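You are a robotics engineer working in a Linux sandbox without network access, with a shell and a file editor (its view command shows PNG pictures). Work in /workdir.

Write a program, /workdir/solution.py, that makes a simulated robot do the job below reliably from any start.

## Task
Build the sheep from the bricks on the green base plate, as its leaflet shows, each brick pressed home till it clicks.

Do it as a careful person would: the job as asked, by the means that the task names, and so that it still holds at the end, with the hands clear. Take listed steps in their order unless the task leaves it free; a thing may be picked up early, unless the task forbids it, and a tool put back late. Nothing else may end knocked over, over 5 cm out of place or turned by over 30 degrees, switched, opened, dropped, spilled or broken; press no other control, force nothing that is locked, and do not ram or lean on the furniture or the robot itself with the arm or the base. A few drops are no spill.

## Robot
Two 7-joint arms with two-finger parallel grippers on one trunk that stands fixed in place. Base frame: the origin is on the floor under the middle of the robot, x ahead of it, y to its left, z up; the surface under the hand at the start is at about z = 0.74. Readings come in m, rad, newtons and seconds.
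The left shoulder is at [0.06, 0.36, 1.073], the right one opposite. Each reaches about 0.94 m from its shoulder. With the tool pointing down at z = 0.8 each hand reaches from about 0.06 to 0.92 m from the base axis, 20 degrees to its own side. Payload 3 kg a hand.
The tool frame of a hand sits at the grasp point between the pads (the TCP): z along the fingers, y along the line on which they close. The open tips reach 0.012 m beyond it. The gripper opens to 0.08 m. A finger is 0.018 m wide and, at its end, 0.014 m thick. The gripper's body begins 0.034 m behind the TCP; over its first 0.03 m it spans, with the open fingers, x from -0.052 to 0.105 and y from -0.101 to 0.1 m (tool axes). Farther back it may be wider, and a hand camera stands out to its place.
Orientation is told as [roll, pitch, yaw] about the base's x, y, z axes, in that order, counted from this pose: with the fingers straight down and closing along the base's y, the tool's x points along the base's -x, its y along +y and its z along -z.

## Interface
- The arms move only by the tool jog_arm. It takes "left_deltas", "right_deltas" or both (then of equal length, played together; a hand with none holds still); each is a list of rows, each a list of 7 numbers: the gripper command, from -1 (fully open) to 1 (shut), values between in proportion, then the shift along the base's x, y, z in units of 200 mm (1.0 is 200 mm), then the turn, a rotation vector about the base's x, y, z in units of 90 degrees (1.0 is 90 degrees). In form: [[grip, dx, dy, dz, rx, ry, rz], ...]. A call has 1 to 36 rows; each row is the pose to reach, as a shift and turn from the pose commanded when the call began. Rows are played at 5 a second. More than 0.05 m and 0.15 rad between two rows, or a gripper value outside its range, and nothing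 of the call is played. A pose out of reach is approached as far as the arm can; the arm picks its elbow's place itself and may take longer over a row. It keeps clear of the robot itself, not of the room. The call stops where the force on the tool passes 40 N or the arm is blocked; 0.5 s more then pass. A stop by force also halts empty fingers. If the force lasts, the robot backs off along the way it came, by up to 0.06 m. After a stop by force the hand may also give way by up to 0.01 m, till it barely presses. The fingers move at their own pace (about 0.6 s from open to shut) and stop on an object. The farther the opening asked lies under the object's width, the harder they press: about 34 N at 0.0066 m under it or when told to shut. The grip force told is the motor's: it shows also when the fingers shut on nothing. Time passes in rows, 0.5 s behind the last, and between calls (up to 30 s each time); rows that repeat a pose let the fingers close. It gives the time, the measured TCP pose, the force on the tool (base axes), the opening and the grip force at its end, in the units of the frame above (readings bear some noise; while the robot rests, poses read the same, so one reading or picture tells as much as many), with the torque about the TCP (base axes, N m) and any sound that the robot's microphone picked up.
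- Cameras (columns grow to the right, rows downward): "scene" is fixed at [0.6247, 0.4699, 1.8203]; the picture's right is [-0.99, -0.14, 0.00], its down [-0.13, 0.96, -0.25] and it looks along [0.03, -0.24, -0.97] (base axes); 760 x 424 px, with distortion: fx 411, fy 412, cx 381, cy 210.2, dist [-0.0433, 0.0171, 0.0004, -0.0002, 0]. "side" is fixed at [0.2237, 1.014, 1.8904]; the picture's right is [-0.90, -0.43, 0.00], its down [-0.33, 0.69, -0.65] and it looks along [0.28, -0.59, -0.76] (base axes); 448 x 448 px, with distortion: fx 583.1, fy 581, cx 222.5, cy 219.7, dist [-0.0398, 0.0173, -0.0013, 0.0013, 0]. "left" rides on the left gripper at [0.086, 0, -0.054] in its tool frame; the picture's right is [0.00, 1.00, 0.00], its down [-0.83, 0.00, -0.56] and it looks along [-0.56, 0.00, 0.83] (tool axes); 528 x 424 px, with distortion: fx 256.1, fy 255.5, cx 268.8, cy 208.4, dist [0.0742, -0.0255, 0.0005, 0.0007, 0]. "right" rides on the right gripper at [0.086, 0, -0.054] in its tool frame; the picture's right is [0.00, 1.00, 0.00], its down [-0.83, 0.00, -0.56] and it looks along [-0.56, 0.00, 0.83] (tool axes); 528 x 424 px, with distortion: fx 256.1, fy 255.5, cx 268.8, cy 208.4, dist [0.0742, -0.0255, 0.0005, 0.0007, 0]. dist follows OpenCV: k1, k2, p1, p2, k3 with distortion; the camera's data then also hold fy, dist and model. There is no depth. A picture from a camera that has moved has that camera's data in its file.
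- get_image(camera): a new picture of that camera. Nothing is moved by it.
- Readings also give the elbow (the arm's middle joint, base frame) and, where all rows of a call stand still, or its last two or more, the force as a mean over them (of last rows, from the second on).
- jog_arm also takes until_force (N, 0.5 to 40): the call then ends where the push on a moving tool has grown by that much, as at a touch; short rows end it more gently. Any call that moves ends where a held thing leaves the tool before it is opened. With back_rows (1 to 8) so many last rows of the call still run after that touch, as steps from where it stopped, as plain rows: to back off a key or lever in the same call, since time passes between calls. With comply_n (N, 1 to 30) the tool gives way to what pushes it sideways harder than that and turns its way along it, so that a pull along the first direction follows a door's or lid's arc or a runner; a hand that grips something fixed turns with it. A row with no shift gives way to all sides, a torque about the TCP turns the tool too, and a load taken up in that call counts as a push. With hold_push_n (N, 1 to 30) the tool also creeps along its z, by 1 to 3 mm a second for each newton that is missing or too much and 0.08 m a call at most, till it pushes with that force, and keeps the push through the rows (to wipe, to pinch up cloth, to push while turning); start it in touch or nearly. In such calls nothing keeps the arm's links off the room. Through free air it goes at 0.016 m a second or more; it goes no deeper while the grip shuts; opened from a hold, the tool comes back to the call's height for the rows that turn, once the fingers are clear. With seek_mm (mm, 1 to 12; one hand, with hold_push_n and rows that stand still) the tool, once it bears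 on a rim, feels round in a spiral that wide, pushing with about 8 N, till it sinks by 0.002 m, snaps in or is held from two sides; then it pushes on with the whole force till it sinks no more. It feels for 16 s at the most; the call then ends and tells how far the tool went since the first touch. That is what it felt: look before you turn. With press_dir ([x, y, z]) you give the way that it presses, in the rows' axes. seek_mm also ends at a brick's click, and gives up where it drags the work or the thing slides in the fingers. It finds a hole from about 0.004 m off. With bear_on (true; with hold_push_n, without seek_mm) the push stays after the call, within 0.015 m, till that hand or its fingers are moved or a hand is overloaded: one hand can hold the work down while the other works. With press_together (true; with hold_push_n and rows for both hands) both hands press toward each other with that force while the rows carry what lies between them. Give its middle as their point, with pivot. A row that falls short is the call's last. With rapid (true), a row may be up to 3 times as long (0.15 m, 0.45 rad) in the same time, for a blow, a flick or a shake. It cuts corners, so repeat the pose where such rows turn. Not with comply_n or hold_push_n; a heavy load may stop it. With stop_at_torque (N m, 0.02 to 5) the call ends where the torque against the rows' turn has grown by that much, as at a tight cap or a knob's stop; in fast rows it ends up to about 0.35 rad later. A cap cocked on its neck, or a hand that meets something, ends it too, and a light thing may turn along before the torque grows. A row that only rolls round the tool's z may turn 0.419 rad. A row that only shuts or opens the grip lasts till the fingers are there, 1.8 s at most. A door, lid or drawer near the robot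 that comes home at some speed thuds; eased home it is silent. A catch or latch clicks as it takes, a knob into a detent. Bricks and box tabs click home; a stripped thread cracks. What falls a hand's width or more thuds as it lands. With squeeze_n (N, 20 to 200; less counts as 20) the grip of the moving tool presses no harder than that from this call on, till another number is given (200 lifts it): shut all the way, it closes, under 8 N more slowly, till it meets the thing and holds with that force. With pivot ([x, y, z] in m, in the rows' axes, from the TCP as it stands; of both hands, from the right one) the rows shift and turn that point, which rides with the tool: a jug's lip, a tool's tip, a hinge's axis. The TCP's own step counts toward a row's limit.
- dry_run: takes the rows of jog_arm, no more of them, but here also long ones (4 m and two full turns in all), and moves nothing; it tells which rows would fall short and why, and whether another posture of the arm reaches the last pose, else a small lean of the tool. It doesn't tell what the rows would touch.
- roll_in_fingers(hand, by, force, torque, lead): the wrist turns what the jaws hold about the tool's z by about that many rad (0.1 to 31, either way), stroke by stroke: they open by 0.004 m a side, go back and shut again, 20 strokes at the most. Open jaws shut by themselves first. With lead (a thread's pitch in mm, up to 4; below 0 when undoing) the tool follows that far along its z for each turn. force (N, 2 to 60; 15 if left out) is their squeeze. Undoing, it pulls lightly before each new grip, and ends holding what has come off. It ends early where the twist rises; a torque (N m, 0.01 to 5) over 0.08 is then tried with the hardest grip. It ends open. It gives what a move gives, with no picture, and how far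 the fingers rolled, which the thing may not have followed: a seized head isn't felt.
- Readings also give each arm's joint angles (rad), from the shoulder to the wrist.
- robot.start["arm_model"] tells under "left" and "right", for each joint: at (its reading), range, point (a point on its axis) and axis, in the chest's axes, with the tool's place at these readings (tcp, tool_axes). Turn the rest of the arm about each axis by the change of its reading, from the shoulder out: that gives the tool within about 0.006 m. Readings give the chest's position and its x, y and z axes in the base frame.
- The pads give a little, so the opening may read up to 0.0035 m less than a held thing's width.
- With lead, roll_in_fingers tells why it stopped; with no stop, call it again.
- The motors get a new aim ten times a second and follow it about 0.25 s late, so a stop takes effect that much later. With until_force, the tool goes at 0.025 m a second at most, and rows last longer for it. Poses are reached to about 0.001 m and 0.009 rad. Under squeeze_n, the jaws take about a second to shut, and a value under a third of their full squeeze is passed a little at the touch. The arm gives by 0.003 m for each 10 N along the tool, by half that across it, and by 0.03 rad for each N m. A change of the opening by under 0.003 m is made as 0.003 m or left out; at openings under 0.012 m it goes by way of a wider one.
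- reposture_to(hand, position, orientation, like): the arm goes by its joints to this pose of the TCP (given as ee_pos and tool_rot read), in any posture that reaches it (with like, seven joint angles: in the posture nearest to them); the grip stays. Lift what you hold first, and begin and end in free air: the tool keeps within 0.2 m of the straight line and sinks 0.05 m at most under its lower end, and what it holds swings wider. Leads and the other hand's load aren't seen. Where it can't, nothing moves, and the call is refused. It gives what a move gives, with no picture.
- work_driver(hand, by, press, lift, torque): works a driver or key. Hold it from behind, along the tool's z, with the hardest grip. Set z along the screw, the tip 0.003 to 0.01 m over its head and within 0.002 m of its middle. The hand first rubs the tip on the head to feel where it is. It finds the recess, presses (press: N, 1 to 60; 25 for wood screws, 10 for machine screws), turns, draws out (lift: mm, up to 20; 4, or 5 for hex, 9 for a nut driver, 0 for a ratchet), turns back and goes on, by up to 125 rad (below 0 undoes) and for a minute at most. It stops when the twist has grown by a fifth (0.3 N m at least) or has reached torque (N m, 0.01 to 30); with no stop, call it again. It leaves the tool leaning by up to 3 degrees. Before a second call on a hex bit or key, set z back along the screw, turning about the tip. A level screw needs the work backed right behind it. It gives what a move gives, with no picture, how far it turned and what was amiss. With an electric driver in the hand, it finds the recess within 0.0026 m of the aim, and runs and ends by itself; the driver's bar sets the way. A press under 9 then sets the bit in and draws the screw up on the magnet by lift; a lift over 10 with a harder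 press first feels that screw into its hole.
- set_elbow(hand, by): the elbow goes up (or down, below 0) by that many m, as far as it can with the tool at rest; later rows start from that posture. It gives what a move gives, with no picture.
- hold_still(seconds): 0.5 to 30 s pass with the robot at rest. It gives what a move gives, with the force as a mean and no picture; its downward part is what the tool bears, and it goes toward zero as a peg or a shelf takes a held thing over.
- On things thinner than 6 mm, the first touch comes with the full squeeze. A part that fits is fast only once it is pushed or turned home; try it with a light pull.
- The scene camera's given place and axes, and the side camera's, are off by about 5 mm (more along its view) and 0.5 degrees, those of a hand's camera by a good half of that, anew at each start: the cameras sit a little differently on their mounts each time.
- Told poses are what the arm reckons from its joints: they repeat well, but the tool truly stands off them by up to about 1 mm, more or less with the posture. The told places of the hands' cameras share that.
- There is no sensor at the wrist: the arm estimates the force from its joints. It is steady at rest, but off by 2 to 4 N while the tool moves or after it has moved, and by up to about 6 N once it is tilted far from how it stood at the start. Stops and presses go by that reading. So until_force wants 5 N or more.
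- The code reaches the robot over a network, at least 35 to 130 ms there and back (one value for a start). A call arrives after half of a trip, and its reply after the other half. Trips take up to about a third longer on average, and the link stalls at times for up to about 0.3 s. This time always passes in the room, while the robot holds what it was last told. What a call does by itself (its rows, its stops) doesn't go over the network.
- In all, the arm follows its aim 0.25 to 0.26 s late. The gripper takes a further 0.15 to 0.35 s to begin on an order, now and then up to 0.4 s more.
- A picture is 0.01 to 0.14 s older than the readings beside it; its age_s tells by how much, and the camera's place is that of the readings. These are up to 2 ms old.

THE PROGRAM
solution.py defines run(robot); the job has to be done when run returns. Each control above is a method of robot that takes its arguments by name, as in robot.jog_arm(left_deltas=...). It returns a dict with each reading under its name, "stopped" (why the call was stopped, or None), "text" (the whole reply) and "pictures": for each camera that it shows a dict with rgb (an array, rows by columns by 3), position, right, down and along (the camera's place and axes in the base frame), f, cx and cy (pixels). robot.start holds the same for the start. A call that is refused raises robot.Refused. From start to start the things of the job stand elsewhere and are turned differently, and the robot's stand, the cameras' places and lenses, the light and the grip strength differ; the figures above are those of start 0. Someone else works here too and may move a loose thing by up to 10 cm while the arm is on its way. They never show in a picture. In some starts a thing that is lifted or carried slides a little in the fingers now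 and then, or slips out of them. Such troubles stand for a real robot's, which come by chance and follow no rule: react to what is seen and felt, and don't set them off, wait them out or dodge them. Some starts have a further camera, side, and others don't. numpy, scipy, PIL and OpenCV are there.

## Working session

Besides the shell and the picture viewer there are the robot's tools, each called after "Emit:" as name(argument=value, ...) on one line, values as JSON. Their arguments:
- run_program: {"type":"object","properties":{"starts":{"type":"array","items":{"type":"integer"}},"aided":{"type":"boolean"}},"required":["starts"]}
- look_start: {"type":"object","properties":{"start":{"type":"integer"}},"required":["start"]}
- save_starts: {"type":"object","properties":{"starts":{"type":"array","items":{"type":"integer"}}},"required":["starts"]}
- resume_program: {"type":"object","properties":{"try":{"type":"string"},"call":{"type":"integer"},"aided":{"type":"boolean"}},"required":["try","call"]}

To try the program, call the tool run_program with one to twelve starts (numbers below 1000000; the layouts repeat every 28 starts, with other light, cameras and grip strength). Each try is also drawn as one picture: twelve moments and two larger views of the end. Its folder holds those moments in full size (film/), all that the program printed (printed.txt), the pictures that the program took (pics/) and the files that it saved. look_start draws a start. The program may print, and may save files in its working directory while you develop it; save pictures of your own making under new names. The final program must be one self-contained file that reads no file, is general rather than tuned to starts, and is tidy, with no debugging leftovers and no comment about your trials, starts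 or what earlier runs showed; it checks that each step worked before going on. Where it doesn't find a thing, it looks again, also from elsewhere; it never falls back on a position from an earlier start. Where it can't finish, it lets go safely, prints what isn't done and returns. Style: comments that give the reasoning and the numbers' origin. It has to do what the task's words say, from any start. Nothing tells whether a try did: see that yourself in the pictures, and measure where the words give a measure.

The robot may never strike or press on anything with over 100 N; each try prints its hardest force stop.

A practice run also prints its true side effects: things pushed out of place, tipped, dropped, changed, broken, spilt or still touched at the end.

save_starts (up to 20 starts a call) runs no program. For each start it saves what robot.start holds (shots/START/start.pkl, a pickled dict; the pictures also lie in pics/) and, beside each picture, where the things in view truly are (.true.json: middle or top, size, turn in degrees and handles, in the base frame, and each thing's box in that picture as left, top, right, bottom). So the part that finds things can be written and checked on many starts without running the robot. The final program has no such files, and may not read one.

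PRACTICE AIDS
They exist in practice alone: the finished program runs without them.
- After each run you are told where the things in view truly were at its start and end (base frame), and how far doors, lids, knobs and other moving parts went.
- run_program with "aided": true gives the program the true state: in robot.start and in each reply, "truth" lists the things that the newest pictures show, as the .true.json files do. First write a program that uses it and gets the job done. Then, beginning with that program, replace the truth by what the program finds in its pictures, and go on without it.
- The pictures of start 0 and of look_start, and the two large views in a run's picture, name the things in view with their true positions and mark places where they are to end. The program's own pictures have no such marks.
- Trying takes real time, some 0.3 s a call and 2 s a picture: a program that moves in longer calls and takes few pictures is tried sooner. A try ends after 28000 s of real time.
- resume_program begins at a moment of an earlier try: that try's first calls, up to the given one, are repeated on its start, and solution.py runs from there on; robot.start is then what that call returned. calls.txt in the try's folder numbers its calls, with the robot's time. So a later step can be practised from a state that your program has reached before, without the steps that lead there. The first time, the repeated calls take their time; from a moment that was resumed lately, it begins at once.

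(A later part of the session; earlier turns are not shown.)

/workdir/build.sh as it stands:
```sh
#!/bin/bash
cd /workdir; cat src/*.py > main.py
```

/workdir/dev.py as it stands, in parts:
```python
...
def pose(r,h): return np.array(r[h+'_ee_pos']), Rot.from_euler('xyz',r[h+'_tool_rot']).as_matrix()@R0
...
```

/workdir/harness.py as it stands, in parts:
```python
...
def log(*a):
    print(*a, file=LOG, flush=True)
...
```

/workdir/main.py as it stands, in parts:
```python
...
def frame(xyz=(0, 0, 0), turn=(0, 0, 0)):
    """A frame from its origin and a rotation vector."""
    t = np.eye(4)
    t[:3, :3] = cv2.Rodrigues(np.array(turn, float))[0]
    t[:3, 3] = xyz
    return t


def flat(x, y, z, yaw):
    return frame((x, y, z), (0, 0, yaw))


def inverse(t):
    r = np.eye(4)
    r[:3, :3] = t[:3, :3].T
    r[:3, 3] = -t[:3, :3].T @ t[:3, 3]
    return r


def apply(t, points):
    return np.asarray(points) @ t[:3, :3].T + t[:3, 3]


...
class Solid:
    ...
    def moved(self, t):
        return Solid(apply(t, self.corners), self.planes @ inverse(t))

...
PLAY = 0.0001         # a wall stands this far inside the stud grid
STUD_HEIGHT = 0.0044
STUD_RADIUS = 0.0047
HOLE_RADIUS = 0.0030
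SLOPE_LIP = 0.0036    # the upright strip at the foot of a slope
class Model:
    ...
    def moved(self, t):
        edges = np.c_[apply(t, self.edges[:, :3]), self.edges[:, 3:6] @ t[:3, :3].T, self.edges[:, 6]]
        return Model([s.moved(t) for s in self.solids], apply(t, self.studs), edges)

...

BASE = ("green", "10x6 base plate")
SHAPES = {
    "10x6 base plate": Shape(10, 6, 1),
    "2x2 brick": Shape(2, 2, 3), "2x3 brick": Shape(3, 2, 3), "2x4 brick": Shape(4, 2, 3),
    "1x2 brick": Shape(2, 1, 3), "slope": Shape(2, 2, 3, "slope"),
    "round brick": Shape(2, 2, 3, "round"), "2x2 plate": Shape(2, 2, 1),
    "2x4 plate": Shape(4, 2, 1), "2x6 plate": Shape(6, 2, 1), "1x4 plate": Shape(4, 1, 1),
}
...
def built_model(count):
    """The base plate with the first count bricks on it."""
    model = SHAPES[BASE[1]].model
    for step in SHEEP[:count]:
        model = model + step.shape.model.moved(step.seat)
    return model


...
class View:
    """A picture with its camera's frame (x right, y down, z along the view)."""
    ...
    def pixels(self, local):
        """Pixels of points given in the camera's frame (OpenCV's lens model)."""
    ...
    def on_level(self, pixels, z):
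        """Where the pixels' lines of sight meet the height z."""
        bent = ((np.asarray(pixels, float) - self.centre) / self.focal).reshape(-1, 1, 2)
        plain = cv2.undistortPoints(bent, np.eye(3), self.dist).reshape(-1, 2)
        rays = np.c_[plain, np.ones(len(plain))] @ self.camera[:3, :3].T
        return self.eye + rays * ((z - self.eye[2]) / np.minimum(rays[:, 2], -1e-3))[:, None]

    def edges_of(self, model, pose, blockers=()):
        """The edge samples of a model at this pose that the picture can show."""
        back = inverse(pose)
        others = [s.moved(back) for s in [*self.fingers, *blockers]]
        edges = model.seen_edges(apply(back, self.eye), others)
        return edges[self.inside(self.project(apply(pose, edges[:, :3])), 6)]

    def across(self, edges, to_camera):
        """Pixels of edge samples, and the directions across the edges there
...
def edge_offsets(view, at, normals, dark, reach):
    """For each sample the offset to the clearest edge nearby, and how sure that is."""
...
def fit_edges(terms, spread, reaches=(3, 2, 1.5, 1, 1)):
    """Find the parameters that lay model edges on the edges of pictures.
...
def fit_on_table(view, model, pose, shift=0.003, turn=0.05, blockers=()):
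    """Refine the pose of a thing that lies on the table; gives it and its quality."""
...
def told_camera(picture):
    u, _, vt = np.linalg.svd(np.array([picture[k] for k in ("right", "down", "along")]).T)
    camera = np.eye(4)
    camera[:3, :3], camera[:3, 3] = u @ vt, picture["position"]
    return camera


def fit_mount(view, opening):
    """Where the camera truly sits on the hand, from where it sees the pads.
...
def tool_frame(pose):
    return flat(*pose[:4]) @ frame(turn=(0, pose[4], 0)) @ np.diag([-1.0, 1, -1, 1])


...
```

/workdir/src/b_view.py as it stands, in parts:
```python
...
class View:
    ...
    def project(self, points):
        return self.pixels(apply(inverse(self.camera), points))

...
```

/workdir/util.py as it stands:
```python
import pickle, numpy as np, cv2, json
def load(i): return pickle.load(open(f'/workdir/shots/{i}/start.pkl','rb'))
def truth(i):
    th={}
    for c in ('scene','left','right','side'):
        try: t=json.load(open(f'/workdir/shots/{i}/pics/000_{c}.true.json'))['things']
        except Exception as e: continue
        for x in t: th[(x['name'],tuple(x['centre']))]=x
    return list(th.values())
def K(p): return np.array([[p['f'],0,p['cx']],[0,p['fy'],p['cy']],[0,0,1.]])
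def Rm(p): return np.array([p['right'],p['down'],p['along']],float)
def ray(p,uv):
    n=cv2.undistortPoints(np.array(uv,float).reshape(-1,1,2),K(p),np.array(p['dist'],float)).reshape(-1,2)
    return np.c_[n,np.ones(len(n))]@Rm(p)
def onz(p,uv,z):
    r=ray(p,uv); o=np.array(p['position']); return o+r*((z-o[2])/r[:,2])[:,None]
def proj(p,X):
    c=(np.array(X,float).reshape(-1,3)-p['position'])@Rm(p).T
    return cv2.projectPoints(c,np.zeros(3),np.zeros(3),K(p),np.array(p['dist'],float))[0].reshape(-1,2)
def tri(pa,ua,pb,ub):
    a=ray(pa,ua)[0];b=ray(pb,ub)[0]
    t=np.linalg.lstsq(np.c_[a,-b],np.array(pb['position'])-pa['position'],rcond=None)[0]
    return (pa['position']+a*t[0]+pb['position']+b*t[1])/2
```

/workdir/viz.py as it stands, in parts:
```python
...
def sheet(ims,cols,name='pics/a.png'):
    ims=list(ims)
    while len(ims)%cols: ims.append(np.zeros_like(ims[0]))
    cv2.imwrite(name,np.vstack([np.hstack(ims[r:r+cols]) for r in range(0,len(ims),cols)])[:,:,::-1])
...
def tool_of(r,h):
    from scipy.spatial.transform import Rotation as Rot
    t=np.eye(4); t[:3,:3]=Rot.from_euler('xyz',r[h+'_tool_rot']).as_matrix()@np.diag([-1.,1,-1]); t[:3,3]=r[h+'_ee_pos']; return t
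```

```bash
cd /workdir && grep -vE "^hover|^down|^held|^closed|^after" runs/010_start13/log.txt | sed -e 's/  */ /g' -e 's/held \[[^]]*\]//' | cut -c1-150 | head -120
```

```text
mount 0.8967894744426207
plate 0.7267388768810662
===== 0 black 2x2 brick
dir [1 0] seat x . tool x -1.0
above rel [-0.31 -0.02 11.53] [-2.17 8.06 2.85] q 0.53 0.67  plate [614.91 331.58] 0.89 F [0.0, 0.0, -0.2] 
near rel [2.33 0.55 6.09] [ 0.1 -3.38 3.29] q 0.48 0.68  plate [614.5 331.51] 0.86 F [0.4, 0.4, 0.0] 
touch2.0 rel [2.32 0.58 3.67] [5.53 4.25 3.94] q 0.49 0.69  plate [614.74 331.38] 1.19 F [-0.2, 0.8, 3.0] 
push rel [2.3 0.65 3.7 ] [6.15 0.22 3.29] q 0.49 0.68  plate [614.8 332.87] 1.16 F [1.3, 2.0, 12.7] 
near rel [1.81 0.62 5.85] [1.13 9.19 6.63] q 0.48 0.67  plate [614.55 331.42] 0.89 F [-0.3, 0.1, 0.2] 
touch1.5 rel [2.2 0.7 3.61] [ 4.16 -2.02 -8.06] q 0.49 0.69  plate [614.94 331.2 ] 1.12 F [-1.0, 0.2, 2.8] 
push rel [2.13 0.62 3.66] [ 2.24 7.12 -4.84] q 0.49 0.68  plate [614.76 331.86] 1.11 F [-0.5, -0.6, 12.4] 
near rel [1.23 0.93 5.42] [ 2.88 7.06 -3.31] q 0.5 0.68  plate [614.68 331.13] 1.03 F [-0.8, -0.1, -0.5] 
touch1.0 rel [1.4 0.2 2.77] [ 1.89 -2.26 -1.21] q 0.5 0.64  plate [614.67 331.06] 0.89 F [-1.0, 0.9, 1.1] 
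push rel [1.28 0.06 2.38] [0.19 4.23 0.71] q 0.48 0.66  plate [614.65 330.86] 0.93 F [-1.5, 0.3, 8.3] 
home rel [ 1.28 0.06 -0.51] [ 1.64 -12.25 1.11] q 0.6 0.67  plate [614.63 330.96] 1.0 F [-0.9, 0.4, 11.1] click
eased rel [ 1.2 0.02 -0.47] [ 0.64 -10.19 1.02] q 0.59 0.65  plate [614.67 330.7 ] 1.06 F [-0.8, 0.5, 0.1] 
===== 1 black 2x2 brick
dir [-1 0] seat x . tool x -1.0
above rel [-0.18 0.76 11.67] [ 1.14 -11.69 4.46] q 0.57 0.67  plate [614.16 330.36] 1.08 F [0.1, 0.6, -0.4] 
near rel [-2. 0.3 5.75] [ -0.27 -12.48 4.49] q 0.53 0.66  plate [614.27 330.43] 1.03 F [0.2, 0.6, 0.6] 
touch2.0 rel [-1.52 0.3 3.4 ] [ -1.96 -16.72 3.32] q 0.48 0.66  plate [614.25 330.24] 1.05 F [-0.7, 0.3, 3.6] 
push rel [-1.67 0.32 3.43] [ -1.49 -18.52 3.14] q 0.48 0.66  plate [614.73 330.21] 1.13 F [-1.9, 0.2, 10.3] 
near rel [-1.79 0.22 6.02] [ -2.4 -12.5 4.07] q 0.54 0.65  plate [614.5 330.27] 1.27 F [0.2, 0.1, -0.1] 
touch1.5 rel [-1.26 0.21 3.41] [ -3.37 -16.22 2.94] q 0.47 0.66  plate [613.97 330.15] 1.07 F [-1.5, 1.0, 2.9] 
push rel [-1.39 0.19 3.43] [ -3.46 -19.37 3.09] q 0.48 0.65  plate [614.51 330.13] 1.11 F [-2.7, 0.8, 10.8] 
near rel [-1.51 0.15 5.36] [ -0.64 -13.07 2.33] q 0.5 0.66  plate [614.47 330.32] 1.08 F [-1.2, 0.9, 0.4] 
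touch1.0 rel [-1.13 0.17 3.42] [ -2.17 -15.89 2.69] q 0.49 0.65  plate [614.49 330.4 ] 1.07 F [-2.2, 0.7, 3.1] 
push rel [-1.12 0.19 3.38] [ -0.45 -20.29 3.76] q 0.48 0.65  plate [614.94 330.05] 1.11 F [-3.2, 0.6, 10.9] 
near rel [-1.65 -0.05 5.95] [ -2.74 -11.92 3.07] q 0.53 0.65  plate [614.82 330.23] 0.96 F [-0.3, 0.1, 0.3] 
touch0.5 rel [-0.39 0.18 3.5 ] [ -2.54 -15.25 3.19] q 0.48 0.65  plate [615.32 330.05] 1.25 F [-1.7, 0.6, 3.2] 
push rel [-0.33 0.2 3.43] [ -1.56 -18.42 2.16] q 0.48 0.65  plate [615.2 329.92] 1.32 F [-3.6, 0.6, 10.8] 
near rel [-0.81 0.11 5.82] [ -0.68 -12.85 2.3 ] q 0.55 0.66  plate [615.01 330.31] 1.04 F [-1.2, 0.4, -0.1] 
touch0 rel [-0.35 0.57 3.52] [ -1.8 -14.04 2.12] q 0.47 0.65  plate [615.82 329.92] 1.09 F [-1.5, 0.8, 2.9] 
push rel [-0.28 0.58 3.44] [ -2.26 -18.74 2.22] q 0.5 0.64  plate [615.98 329.8 ] 1.11 F [-3.3, 0.5, 10.9] 
near rel [-0.63 0.4 6.4 ] [ -1.41 -12.08 3.16] q 0.54 0.66  plate [615.54 330.2 ] 1.13 F [-0.6, 1.3, -0.5] 
touch0 rel [0. 0.2 3.6] [ -3.29 -12.77 2.24] q 0.51 0.64  plate [615.86 330.14] 1.2 F [-0.5, 1.3, 1.7] 
push rel [0.12 0.2 3.52] [ -2.26 -18.13 3.36] q 0.5 0.65  plate [615.81 330.22] 1.21 F [-2.7, 1.1, 10.4] 
near rel [-0.07 0.21 5.75] [ -2.3 -11.96 3.06] q 0.54 0.66  plate [616.02 330.13] 1.26 F [-0.6, 0.8, -0.3] 
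touch0 rel [-0.03 0.21 3.58] [ -1.86 -13.8 3.18] q 0.51 0.64  plate [615.54 330.23] 1.1 F [-1.6, 0.1, 2.3] 
push rel [0.09 0.2 3.48] [ -1.46 -18.19 3.02] q 0.5 0.64  plate [616.09 330.16] 1.18 F [-3.1, -0.3, 10.3] 
home rel [-0.2 0.42 3.35] [ 0.77 -19.8 4.22] q 0.46 0.64  plate [616.78 330.24] 1.06 F [-7.6, 1.2, 34.5] 
eased rel [-0.3 0.45 3.38] [ -3.91 -10.79 2.89] q 0.5 0.65  plate [616.3 330.34] 0.96 F [0.5, -0.4, 0.4] 
===== 2 white 2x6 plate
dir [0 1] seat x . tool x -1.0
above rel [-0.85 0.72 11.83] [5. 2.41 1.16] q 0.67 0.69  plate [616.06 330.76] 1.0 F [-1.0, 0.9, -0.6] 
near rel [-0.13 2.45 8.06] [ 0.81 -9.15 -0.47] q 0.7 0.69  plate [616.25 330.77] 0.93 F [-1.1, 0.0, 3.5] 
touch2.0 rel [-0.2 2.44 7.82] [ 0.12 -15.1 -0. ] q 0.71 0.69  plate [617.28 330.3 ] 0.96 F [-2.0, 0.0, 10.4] 
push rel [-0.97 2.38 6.58] [ 0.32 -59.95 1.1 ] q 0.72 0.69  plate [617.65 330.4 ] 0.92 F [-4.9, -0.1, 17.7] 
near rel [-1.02 2.33 6.91] [ 2.42 -48.29 2.6 ] q 0.73 0.68  plate [617.65 330.37] 0.98 F [-1.4, -0.1, 1.4] 
touch1.5 rel [-0.13 2.32 6.97] [ 1. -54.94 2.47] q 0.72 0.68  plate [618.59 330.05] 1.03 F [-3.9, 0.1, 8.3] 
push rel [-0.87 2.11 6.58] [ 3.39 -60.14 4.33] q 0.72 0.67  plate [619.35 330.4 ] 0.94 F [-3.3, 1.6, 16.7] 
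near rel [-1.92 2.22 6.82] [ 3.9 -49.47 2.78] q 0.71 0.67  plate [619.06 331.21] 0.98 F [-0.9, 0.2, 1.3] 
touch1.0 rel [-1.24 1.52 6.52] [ 4.4 -57.87 3.59] q 0.67 0.69  plate [620.52 331.03] 1.07 F [-2.3, 1.6, 7.0] 
push rel [-1.2 1.72 6.49] [ 2.68 -57.72 5.88] q 0.67 0.7  plate [620.93 329.88] 1.11 F [-2.8, 0.3, 15.7] 
near rel [-2.23 2.08 6.63] [ 3.07 -52.95 3.89] q 0.68 0.72  plate [621.05 329.89] 1.08 F [-0.7, 0.7, -0.1] 
touch0.5 rel [-0.5 1.34 6.56] [ 3.07 -59.13 5.9 ] q 0.7 0.66  plate [621.95 329.1 ] 1.07 F [-3.5, 1.7, 8.0] 
push rel [-0.38 1.32 6.55] [ 1.75 -58.81 4.8 ] q 0.68 0.69  plate [622.5 329.1] 1.07 F [-6.4, 1.4, 17.1] 
near rel [-1.35 1.51 6.65] [ 3.02 -53.22 5.27] q 0.66 0.71  plate [622.02 329.34] 0.96 F [-1.5, 1.3, 1.0] 
touch0 rel [0.33 0. 5.65] [ 2.46 -57.71 0.79] q 0.73 0.69  plate [622.3 329.53] 0.78 F [-1.8, 1.4, 6.5] 
push rel [0.33 0.01 4.96] [ 1.44 -59.28 -0.03] q 0.72 0.68  plate [622.05 330.34] 0.96 F [-2.4, 0.6, 13.7] 
near rel [0.32 0.04 5.08] [ 1.77 -62.06 1.66] q 0.73 0.7  plate [621.42 330.81] 1.65 F [-0.9, 1.0, 0.6] 
touch0 rel [0.33 0.05 4.97] [ 1.37 -58.59 1.16] q 0.73 0.69  plate [621.37 329.34] 1.09 F [-0.5, 0.3, 2.9] 
push rel [0.32 0.03 4.92] [ 1.07 -58.16 0.5 ] q 0.71 0.69  plate [621.67 329.29] 1.02 F [-3.1, 0.5, 13.4] 
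near rel [0.3 0. 5.03] [ 1.37 -61.47 1. ] q 0.71 0.7  plate [621.17 331.41] 1.82 F [-1.5, 0.7, 0.3] 
touch0 rel [0.3 0.06 4.91] [ 1.71 -58.72 1.44] q 0.72 0.68  plate [620.51 330.66] 0.95 F [-0.6, 0.6, 3.2] 
push rel [0.35 0.07 4.86] [ 1.43 -57.42 1.81] q 0.67 0.7  plate [620.57 329.74] 1.0 F [-4.9, 0.8, 14.4] 
home rel [0.44 0.06 2.92] [ 4.23 -63.44 1.5 ] q 0.73 0.69  plate [620.83 329.79] 0.79 F [-6.5, 2.2, 36.3] 
eased rel [0.44 0.1 2.94] [ 5.31 -63.85 1.84] q 0.74 0.68  plate [620.72 329.24] 1.4 F [-1.1, 0.8, 1.3] 
===== 3 white 2x4 brick
dir [ 0 -1] seat x . tool x -1.0
above rel [-1.06 -0.18 12.03] [ 5.48 8.33 -3.61] q 0.73 0.71  plate [620.88 330.76] 1.03 F [-0.3, 0.7, -0.1] 
near rel [-0.05 -1.29 6.76] [ 5.68 6.16 -3.5 ] q 0.7 0.69  plate [620.99 330.57] 1.01 F [-0.7, 0.7, 2.2] 
touch2.0 rel [-0.05 -1.37 6.56] [ 9.87 0.29 -2.7 ] q 0.71 0.68  plate [621.41 330.88] 1.0 F [-4.0, 1.1, 9.3] 
push rel [ 0.16 -1.43 5.7 ] [ 13.68 -37.96 2.75] q 0.76 0.72  plate [621.47 330.25] 1.11 F [-5.7, 2.9, 16.9] 
near rel [-0.52 -1.56 6.12] [ 12.51 -25.37 2.64] q 0.74 0.66  plate [621.56 330.42] 1.05 F [-1.5, 0.2, 0.2] 
touch1.5 rel [-0.22 -1.49 5.92] [ 14.73 -32.12 2.86] q 0.73 0.64  plate [622.2 330.49] 1.07 F [-3.1, 1.2, 5.2] 
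push rel [-0.13 -1.47 5.64] [ 13.79 -41. 1.91] q 0.75 0.68  plate [622.29 330.5 ] 0.85 F [-3.5, 0.6, 13.7] 
near rel [-0.35 -1.43 6.11] [ 11.01 -25.82 2.67] q 0.74 0.66  plate [621.69 330.51] 0.85 F [-1.2, 1.2, -0.1] 
touch1.0 rel [-0.09 0.01 4.78] [ 12.53 -29.25 1.42] q 0.74 0.66  plate [622.5 330.34] 0.9 F [-2.8, 1.3, 4.3] 
push rel [ 0.01 -0. 3.93] [ 13.41 -33.52 1.1 ] q 0.75 0.66  plate [622.45 329.98] 1.0 F [-3.7, 3.2, 11.4] 
near rel [-0.61 0.31 4.89] [ 16.72 -31.93 3.63] q 0.74 0.49  plate [622.69 329.22] 1.23 F [-1.4, 1.1, -2.0] 
touch0.5 rel [-0.12 0.09 4.05] [ 12.44 -27.97 0.74] q 0.74 0.67  plate [623.19 329.91] 0.84 F [-0.8, 0.8, 1.2] 
push rel [-0.1 0.01 3.89] [ 11.74 -32.1 -0.43] q 0.74 0.66  plate [623.22 329.73] 0.92 F [-3.1, 2.8, 12.7] 
near rel [-0.67 0.36 5.02] [ 17.52 -31.86 4.52] q 0.73 0.46  plate [623.24 328.94] 1.51 F [-0.6, 1.1, -1.3] 
touch0 rel [-0.17 0.16 3.99] [ 10.92 -27.86 1.16] q 0.74 0.66  plate [623.5 329.56] 0.78 F [-1.6, 1.6, 2.1] 
push rel [-0.09 0.09 3.85] [ 12.09 -31.82 0.9 ] q 0.74 0.67  plate [623.58 329.54] 0.87 F [-3.9, 1.4, 13.1] 
near rel [-0.83 -0.61 5.57] [ 9.48 -28.02 2.04] q 0.73 0.41  plate [623.85 331.41] 0.98 F [-1.3, 1.4, -1.3] 
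touch0 rel [-0.12 0.13 3.91] [ 12.4 -27.48 1.32] q 0.74 0.68  plate [624.61 330.55] 0.98 F [-0.9, 1.3, 0.9] 
push rel [-0.09 0.1 3.83] [ 10.52 -29.31 0.28] q 0.73 0.67  plate [624.18 330.54] 1.0 F [-3.1, 1.1, 10.9] 
near rel [-0.9 -0.68 5.75] [ 6.62 -27.59 0.83] q 0.73 0.4  plate [624.76 332.43] 1.02 F [-1.2, 1.5, -1.1] 
touch0 rel [-0.1 0.1 3.87] [ 11.6 -24.32 0.98] q 0.72 0.7  plate [625.01 331.43] 0.84 F [-0.6, 0.1, 1.0] 
push rel [-0.1 0.08 3.77] [ 11.62 -28.76 0.83] q 0.74 0.68  plate [624.99 331.42] 0.83 F [-2.5, 0.1, 10.2] 
home rel [-0.06 -0.05 1.01] [ 3.65 -56.17 -1.72] q 0.7 0.7  plate [625.21 331.96] 0.88 F [-6.0, 1.5, 27.4] click
eased rel [ 0.04 -0.06 1.06] [ 2.61 -55.36 -1.23] q 0.71 0.64  plate [625.68 332.54] 1.41 F [-0.9, -0.3, 0.5] 
===== 4 white 2x4 brick
dir [1 0] seat x . tool x -1.0
above rel [ 2.07 1. 25.52] [-2.74 -2.9 2.08] q 0.27 0.61  plate [624.04 331.28] 0.77 F [0.9, 1.6, -0.5] 
near rel [ 3.38 -0.31 8.94] [ -9.63 -27.76 -9.82] q 0.26 0.61  plate [624.81 331.2 ] 0.82 F [-0.6, 0.3, 3.7] 
touch2.0 rel [3.45 0.06 8.4 ] [ -1.81 -31.68 -1.21] q 0.26 0.61  plate [624.14 331.25] 1.04 F [-2.6, 0.6, 10.0] 
push rel [ 3.91 -0.24 6.54] [ -9.97 -28.33 -8.33] q 0.28 0.61  plate [624.36 331.27] 0.96 F [-2.8, 0.5, 14.9] 
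near rel [ 3.92 -0.08 6.6 ] [ -6.64 -34.9 -3.96] q 0.29 0.61  plate [623.42 331.57] 0.98 F [-1.1, 0.4, 0.3] 
touch1.5 rel [3.81 0.06 6.19] [ -0.76 -18.6 1.43] q 0.28 0.6  plate [622.08 332.78] 0.97 F [0.7, 0.0, 4.6] 
push rel [3.35 0.08 6.2 ] [ -4.95 -21.38 1.68] q 0.28 0.61  plate [621.71 332.02] 0.88 F [-1.4, -0.3, 14.7] 
near rel [ 3.7 -0.06 6.24] [ -8.13 -21.23 -2.3 ] q 0.27 0.61  plate [621.02 332.14] 1.03 F [-0.7, 0.6, 0.2] 
touch1.0 rel [ 3.67 -0.28 6.4 ] [-10.31 -25.65 -10.02] q 0.27 0.6  plate [618.94 332.73] 0.88 F [-2.1, 0.5, 6.1] 
push rel [ 3.9 -0.02 6.27] [ -5.42 -23.66 -0.19] q 0.28 0.61  plate [619.07 332.7 ] 0.92 F [-0.8, 1.5, 15.0] 
near rel [3.7 0.21 5.9 ] [ 2.25 -7.75 3.03] q 0.28 0.61  plate [617.97 332.89] 1.07 F [-0.4, 0.4, 0.8] 
touch0.5 rel [3.73 0.13 6.15] [ -2.88 -19.46 3.75] q 0.27 0.6  plate [615.83 333.18] 1.0 F [-1.3, 0.4, 5.5] 
push rel [3.66 0.12 6.1 ] [ 8.12 -18.32 -3.77] q 0.27 0.6  plate [615.55 332.87] 1.06 F [-1.5, -0.2, 15.6] 
near rel [ 3.94 -0.14 6.34] [ -7.64 -24.54 -10.78] q 0.29 0.6  plate [614.82 332.74] 1.49 F [-0.1, 0.5, 0.9] 
touch0 rel [ 3.73 -0.27 6.44] [ -2.08 -27.21 -12.35] q 0.28 0.59  plate [611.84 332.96] 0.93 F [0.1, -0.3, 5.2] 
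push rel [ 3.27 -0.08 6.04] [ -4.57 -13.64 -3.85] q 0.26 0.6  plate [611.93 332.92] 0.96 F [-1.1, -0.6, 15.1] 
near rel [ 4.03 -0.19 6.37] [ -5.71 -27.7 -6.92] q 0.27 0.61  plate [610.81 333.37] 0.94 F [-0.5, -0.3, 0.6] 
touch0 rel [3.18 0.12 5.98] [ 0.32 -12.65 1.86] q 0.25 0.59  plate [607.75 334. ] 0.94 F [-1.6, -0.3, 4.8] 
push rel [ 3.87 -0.35 6.57] [ -1.05 -33.29 -15.34] q 0.25 0.6  plate [607.52 333.89] 0.93 F [-1.6, 0.5, 14.8] 
near rel [2.91 0.3 5.88] [ 3.23 -8.42 1.16] q 0.26 0.61  plate [606.82 333.63] 1.34 F [-0.6, -0.2, 0.2] 
touch0 rel [3.24 0.23 5.97] [ 7.2 -10.89 1.43] q 0.26 0.6  plate [604.77 334.21] 0.95 F [-0.6, 0.1, 4.3] 
push rel [3.12 0.17 5.9 ] [ 3.66 -9.6 1.99] q 0.26 0.6  plate [604.81 334.09] 0.97 F [-1.2, 1.6, 14.2] 
home rel [3.43 0.1 5.51] [ -4.76 -13.83 -1.44] q 0.29 0.61  plate [604.77 334. ] 0.79 F [-3.0, 1.4, 25.8] pop
eased rel [3.44 0.37 5.54] [ -3.55 -14.23 1.81] q 0.28 0.58  plate [604.72 333.84] 1.53 F [-0.4, 0.6, -0.1] 
```

```bash
cd /workdir
python3 - <<'E'
import pickle,glob,numpy as np,cv2
from viz import sheet
fs=sorted(glob.glob('runs/010_start13/v*.pkl')); print(len(fs))
idx=[5,6,14,16]
ims=[pickle.load(open(fs[i-1],'rb'))['pic']['rgb'][::-1,::-1][50:250,160:360] for i in idx]
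print(ims[0][80:100,90:110].mean((0,1)),ims[0][80:100,90:110].std((0,1)))
ims=[cv2.resize((255*np.clip(i/160,0,1)**0.6).astype(np.uint8),None,fx=3.5,fy=3.5,interpolation=cv2.INTER_CUBIC) for i in ims]
sheet(ims,2)
E
```

```text
259
[18.4325 25.4775 25.2   ] [2.2484314  2.30423387 2.27156334]
```

View /workdir/pics/a.png

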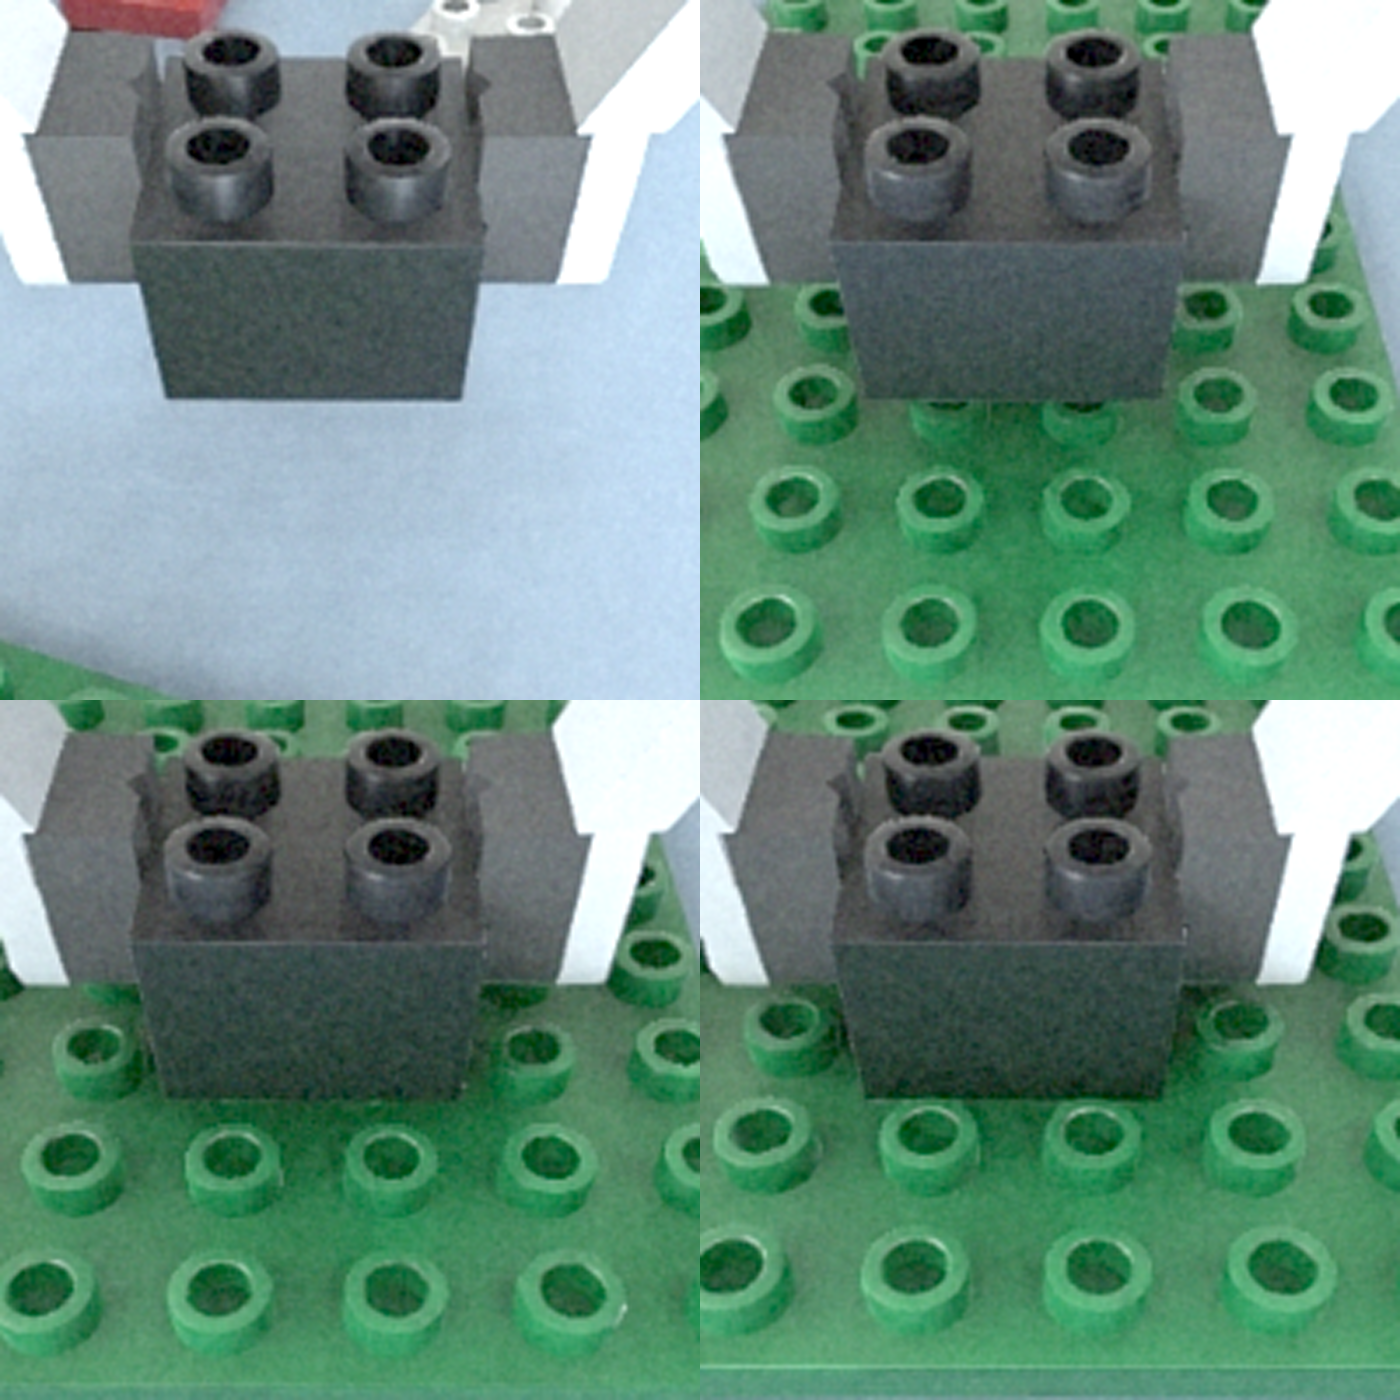

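```bash
cd /workdir && cat > t_bias.py <<'E'
import pickle,numpy as np,main as M,re
from main import *
np.set_printoptions(suppress=True,linewidth=160)
def mm(v): return (np.array(v)*1000).round(2)
def load(run,i):
    d=pickle.load(open(f'runs/{run}/v{i:03d}.pkl','rb')); return View(d['pic'],d['tool'],d['mount'],d['opening']),d
def fit6(v,model,pose,spread,blockers=(),reaches=(3,2,1.5,1,1),sel=None):
    back=inverse(v.camera)@pose; e=v.edges_of(model,pose,blockers)
    if sel is not None: e=e[e[:,6]==sel]
    x,q=fit_edges([(v,e,lambda x:back@frame(x[:3],x[3:]))],spread,reaches)
    return pose@frame(x[:3],x[3:]),q,x
def resid(v,model,pose,blk=()):
    e=v.edges_of(model,pose,blk); at,n=v.across(e,inverse(v.camera)@pose); off,s=edge_offsets(v,at,n,e[:,6],1.5)
    h=e[:,6]==1; return np.average(off[h],weights=s[h]).round(2)
if __name__=='__main__':
  sh=SHAPES['2x2 brick']
  for i in (4,5,6,14,16,17):
    v,d=load('010_start13',i); b=v.tool@inverse(tool_frame([0,0,0.0195,0,0]))
    for name,sp,sel in (('free',[.005]*3+[.02]*3,None),('holes',[.005]*3+[.002]*3,1),('outline',[.005]*3+[.002]*3,0)):
        p,q,x=fit6(v,sh.model,b,sp,sel=sel); print(i,name,round(q,2),mm(x),resid(v,sh.model,p))
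  for i in (2,6,14,16):
    v,d=load('010_start13',i); P=flat(0.6146,0.331,0.74,np.radians(-2)); blk=[sh.hull.moved(v.tool@inverse(tool_frame([0,0,0.0195,0,0])))]
    P,q=fit_on_table(v,built_model(0),P,blockers=blk)
    for name,sp,sel in (('free',[.005]*3+[.02]*3,None),('holes',[.005]*3+[.02]*3,1),('outline',[.005]*3+[.02]*3,0)):
        p,q,x=fit6(v,built_model(0),P,sp,blk,sel=sel); print(i,name,round(q,2),mm(p[:3,3]),mm(x[3:]),resid(v,built_model(0),p,blk))
E
sed -i 's/^STUD_HEIGHT = 0.0044/STUD_HEIGHT = 0.0042/' src/a_geom.py; ./build.sh; python3 t_bias.py
```

```text
4 free 0.77 [ 0.46 -0.16  0.62  2.79  2.12 -3.49] -0.13
4 holes 0.67 [-0.01 -0.31  1.01  0.18 -0.29 -0.17] -0.19
4 outline 0.82 [ 0.51 -0.17  0.55  0.21  0.15 -0.68] -0.14
5 free 0.67 [ 0.4  -0.2   0.86 -2.16 -6.99 -7.53] -0.25
5 holes 0.67 [-0.21 -0.25  1.2   0.03 -0.31 -0.08] -0.25
5 outline 0.8 [ 0.46 -0.08  0.72  0.3   1.01 -0.3 ] -0.2
6 free 0.54 [ 0.78 -0.03  0.62  2.38  0.57  0.56] -0.34
6 holes 0.64 [ 0.09  0.    0.99  0.14 -0.17 -0.07] -0.41
6 outline 0.5 [ 0.96 -0.07  0.49  0.06  0.48 -0.08] -0.33
14 free 0.51 [0.56 0.05 0.72 4.98 3.51 1.48] -0.3
14 holes 0.68 [ 0.29  0.    0.89  0.1  -0.21 -0.02] -0.36
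14 outline 0.43 [ 0.76 -0.15  0.66  0.08  0.66 -0.08] -0.31
16 free 0.59 [ 0.37 -0.03  0.85  6.01  3.2   3.26] -0.29
16 holes 0.69 [ 0.07 -0.02  1.04  0.23 -0.14 -0.1 ] -0.33
16 outline 0.53 [ 0.43 -0.18  0.88  0.25  0.59 -0.1 ] -0.3
17 free 0.57 [ 0.3  -0.03  0.88  4.59  3.87  2.52] -0.28
17 holes 0.69 [ 0.07 -0.02  1.05  0.17 -0.13 -0.1 ] -0.33
17 outline 0.49 [ 0.56 -0.17  0.68  0.22  0.31 -0.12] -0.27
2 free 0.78 [614.12 331.92 740.49] [-5.03 -3.26 -0.05] -0.3
2 holes 0.79 [613.94 332.01 741.05] [ 2.81 -3.42 -0.17] -0.3
2 outline 0.85 [614.22 331.86 740.35] [-1.35 -1.19  0.83] -0.3
6 free 0.67 [614.54 331.96 740.95] [-0.07 -3.15 -1.09] -0.37
6 holes 0.69 [614.17 331.91 741.24] [-0.57 -2.68 -2.36] -0.39
6 outline 0.75 [614.61 332.   740.88] [-0.99 -1.95 -0.6 ] -0.37
14 free 0.65 [614.27 331.47 740.95] [ 2.96 -2.64  0.36] -0.38
14 holes 0.68 [613.81 331.41 741.3 ] [ 2.58 -1.69 -0.8 ] -0.4
14 outline 0.75 [614.33 331.54 740.88] [ 0.15 -1.35  0.56] -0.37
16 free 0.67 [614.11 331.58 741.05] [ 2.11 -1.83  3.97] -0.39
16 holes 0.66 [613.71 331.57 741.34] [ 3.   -0.81  3.65] -0.41
16 outline 0.74 [615.1  330.66 739.92] [  9.49 -11.12  10.13] -0.31
```

```bash
cd /workdir && cat > t_const.py <<'E'
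from t_bias import *
import glob
from scipy.optimize import least_squares
items=[]
for run,N in (('009_start15',96),('010_start13',259)):
    for i in range(1,N+1):
        v,d=load(run,i)
        if not 0.029<d['opening']<0.032 or v.tool[2,3]>0.795 or v.tool[2,3]<0.775: continue
        best=None
        for name,sh in SHAPES.items():
            if name in('10x6 base plate','round brick','1x4 plate','1x2 brick'): continue
            for g in (0,np.pi)[:1+(name=='slope')]:
                b=v.tool@inverse(tool_frame([0,0,0.0129 if sh.height<0.01 else 0.0195,g,0]))
                p,q,x=fit6(v,sh.model,b,[.002]*3+[.01]*3)
                sc=q*len(sh.model.edges)**0.1
                if best is None or sc>best[0]: best=sc,q,name,p
        if best[1]>0.66 and sum(1 for it in items if it[0]==run and it[2]==best[2])<3: items.append((run,v,best[2],best[3],i))
for run,i,P in (('009_start15',2,flat(0.582,0.243,0.74,np.pi/2)),('010_start13',2,flat(0.6146,0.331,0.74,np.radians(-2)))):
    v,d=load(run,i); P,q=fit_on_table(v,built_model(0),P); items.append((run,v,BASE[1],fit6(v,built_model(0),P,[.005]*3+[.02]*3)[0],i))
def shifted(sh,e,g):
    inset,studh,hr,top,bot=g; p=e[:,:3].copy(); h=e[:,6]==1
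    p[h,2]+=studh; p[h,0]+=hr*e[h,4]; p[h,1]-=hr*e[h,3]
    for k in (0,1):
        w=~h&(np.abs(np.abs(e[:,k])-sh.half[k])<1e-6); p[w,k]-=inset*np.sign(p[w,k])
    p[~h&(np.abs(e[:,2]-sh.height)<1e-6),2]+=top; p[~h&(e[:,2]<1e-6),2]+=bot
    return p
obs=[]
for run,v,name,p,i in items:
    sh=SHAPES[name]; e=v.edges_of(sh.model,p); at,n=v.across(e,inverse(v.camera)@p); off,s=edge_offsets(v,at,n,e[:,6],1.5); obs.append((run,v,sh,p,e,at+n*off[:,None],n,s,name,i))
def solve(O,free):
    def res(x):
        g=np.zeros(5); g[free]=x[:len(free)]; x=x[len(free):]
        return np.concatenate([((v.project(apply(p@frame(x[6*k:6*k+3],x[6*k+3:6*k+6]),shifted(sh,e,g)))-a)*n).sum(1)*s for k,(_,v,sh,p,e,a,n,s,_,_) in enumerate(O)])
    return least_squares(res,np.zeros(len(free)+6*len(O)),loss='cauchy',f_scale=0.3,x_scale=1e-3).x[:len(free)]
for o in obs: print(o[0],o[-1],o[-2],o[1].image[int(o[5][-1,1]),int(o[5][-1,0])].round(),mm(solve([o],[0,1,2])))
for run in ('009_start15','010_start13'): print(run,mm(solve([o for o in obs if o[0]==run],[0,1,2,3])))
E
python3 t_const.py
```

```text
009_start15 18 2x2 brick [42. 49. 55.] [ 0.19 -0.06 -0.13]
009_start15 24 2x6 plate [40. 45. 46.] [ 0.24 -0.42 -0.12]
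009_start15 25 2x6 plate [44. 47. 46.] [ 0.18 -0.28 -0.12]
009_start15 26 2x6 plate [51. 56. 56.] [ 0.21 -0.34 -0.12]
009_start15 33 2x4 brick [45. 49. 51.] [ 0.24 -0.24 -0.15]
009_start15 39 2x4 brick [54. 60. 61.] [ 0.25 -0.32 -0.16]
009_start15 45 slope [87. 95. 98.] [ 0.19 -0.25 -0.18]
009_start15 51 2x4 brick [49. 53. 55.] [ 0.23 -0.27 -0.16]
009_start15 57 2x2 brick [ 93.  99. 101.] [ 0.19 -0.16 -0.13]
009_start15 63 2x4 plate [57. 60. 59.] [ 0.   -0.04 -0.1 ]
009_start15 69 2x2 plate [93. 67. 75.] [ 0.12 -0.02 -0.1 ]
009_start15 75 2x3 brick [13. 14. 14.] [ 0.31 -0.26 -0.19]
009_start15 87 slope [10. 10. 13.] [ 0.08 -0.07 -0.14]
010_start13 5 slope [ 7. 10. 11.] [ 0.16 -0.13 -0.14]
010_start13 21 slope [21. 21. 22.] [ 0.16 -0.1  -0.13]
010_start13 49 2x6 plate [63. 66. 66.] [ 0.24 -0.36 -0.16]
010_start13 50 2x6 plate [88. 92. 90.] [ 0.25 -0.38 -0.18]
010_start13 51 2x6 plate [101. 107. 105.] [ 0.05  0.01 -0.17]
010_start13 77 2x4 brick [102. 106. 105.] [ 0.01 -0.03 -0.18]
010_start13 100 2x4 brick [56. 56. 55.] [ 0.23 -0.31 -0.17]
010_start13 101 2x4 brick [44. 46. 45.] [ 0.2  -0.27 -0.18]
010_start13 153 slope [80. 84. 81.] [ 0.19 -0.23 -0.19]
010_start13 178 2x4 plate [84. 88. 88.] [ 0.22 -0.32 -0.17]
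010_start13 188 2x2 plate [76. 21. 21.] [ 0.21 -0.16 -0.13]
009_start15 2 10x6 base plate [18. 54. 30.] [ 0.28 -0.35 -0.2 ]
010_start13 2 10x6 base plate [16. 42. 22.] [ 0.36 -0.34 -0.23]
009_start15 [ 0.22 -0.31 -0.15 -0.1 ]
010_start13 [ 0.23 -0.34 -0.19 -0.11]
```

```bash
cd /workdir && sed -i 's/^STUD_HEIGHT = 0.0042/STUD_HEIGHT = 0.004/; s/^HOLE_RADIUS = 0.0030/HOLE_RADIUS = 0.00285/; s/^PLAY = 0.0001  *#.*/PLAY = 0.00027        # a bevelled wall shows this far inside the stud grid/' src/a_geom.py
cat > src/d_find.py <<'E'


# ----------------------------------------------------------------------------
# Finding bricks in a picture
# ----------------------------------------------------------------------------


def silhouette(view, bodies, grow=0):
    """The pixels that convex bodies cover, each given by its corners."""
    mask = np.zeros(view.image.shape[:2], np.uint8)
    for corners in bodies:
        local = apply(inverse(view.camera), corners)
        if local[:, 2].min() > 0.005:
            ring = cv2.convexHull(np.clip(view.pixels(local), -2000, 2000).astype(np.float32))
            cv2.fillConvexPoly(mask, np.round(ring * 16).astype(np.int32), 1, shift=4)
    return grown(mask, grow)


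def grown(mask, by):
    kernel = cv2.getStructuringElement(cv2.MORPH_ELLIPSE, (2 * abs(by) + 1,) * 2)
    return (cv2.dilate if by > 0 else cv2.erode)(mask.astype(np.uint8), kernel) > 0


class Colours:
    """A picture's pixels sorted by colour.

    Light and colour cast change from picture to picture, so each pixel is held
    against the table round it, in logarithms: its lightness, blue against red, and
    green against both. A shadow changes the first alone. On the blue-grey table,
    white and black read about -0.3 in blue, red and yellow -1.5, green +0.7 in green.
    """

    def __init__(self, view, hidden, likely_table):
        red, green, blue = np.log(cv2.GaussianBlur(view.image, (0, 0), 0.7) + 6).transpose(2, 0, 1)
        shades = np.dstack([(red + green + blue) / 3, blue - red, green - (red + blue) / 2])
        sample = likely_table & ~hidden
        usual = np.median(shades[sample if sample.sum() > 2000 else ~hidden], axis=0)
        coarse, shown = shades[::4, ::4], ~hidden[::4, ::4]
        table = usual
        for _ in range(3):
            off = coarse - table
            near = shown & (np.hypot(off[..., 1], off[..., 2]) < 0.12) & (np.abs(off[..., 0]) < 0.5)
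            weight = near.astype(np.float32)
            total = cv2.GaussianBlur(coarse * weight[..., None], (0, 0), 8) + 0.01 * usual
            table = total / (cv2.GaussianBlur(weight, (0, 0), 8) + 0.01)[..., None]
        off = shades - cv2.resize(table, tuple(view.size))
        self.light, blue, green = off.transpose(2, 0, 1)
        thing = (np.hypot(blue, green) > 0.16) | (self.light > 0.45) | (self.light < -1.0)
        self.table = ~thing & ~hidden
        thing &= ~hidden
        warm, leafy, dark = blue < -0.85, green > 0.3, self.light < -0.55
        self.masks = {"red": thing & warm & (green < -0.05), "yellow": thing & warm & (green >= -0.05),
                      "green": thing & ~warm & leafy, "black": thing & ~warm & ~leafy & dark,
                      "white": thing & ~warm & ~leafy & ~dark}
        self.hidden = hidden
E
./build.sh; cat > t_col.py <<'E'
from main import *
import util,pickle,sys
from viz import sheet,tool_of
def paint(v):
    u,w=np.meshgrid(np.arange(v.size[0]),np.arange(v.size[1])); g=v.on_level(np.c_[u.ravel(),w.ravel()],0.74).reshape(*u.shape,3)
    likely=(g[...,0]>0.3)&(g[...,0]<0.78)&(g[...,1]>-0.1)&(g[...,1]<0.7)
    C=Colours(v,silhouette(v,[s.corners for s in v.fingers],4),likely)
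    o=np.zeros_like(v.image,np.uint8); o[C.table]=(90,120,160)
    for k,c in dict(red=(255,0,0),yellow=(255,220,0),green=(0,160,0),black=(20,20,20),white=(255,255,255)).items(): o[C.masks[k]]=c
    o[C.hidden]=(255,0,255)
    return np.hstack([v.image.clip(0,255).astype(np.uint8)[::-1,::-1],o[::-1,::-1]])
ims=[]
for i in map(int,sys.argv[1:]):
    s=util.load(i); h='left'; T=tool_of(s,h); v=View(s['pictures'][h],T,inverse(T)@told_camera(s['pictures'][h]),0.08); v=View(s['pictures'][h],T,fit_mount(v,0.08)[0],0.08)
    ims.append(cv2.resize(paint(v),None,fx=0.62,fy=0.62,interpolation=cv2.INTER_AREA))
sheet(ims,3)
E
python3 t_col.py 0 1 2 3 5 7 9 11 13 14 16 19 22 23 25
```

```text
(no output)
```

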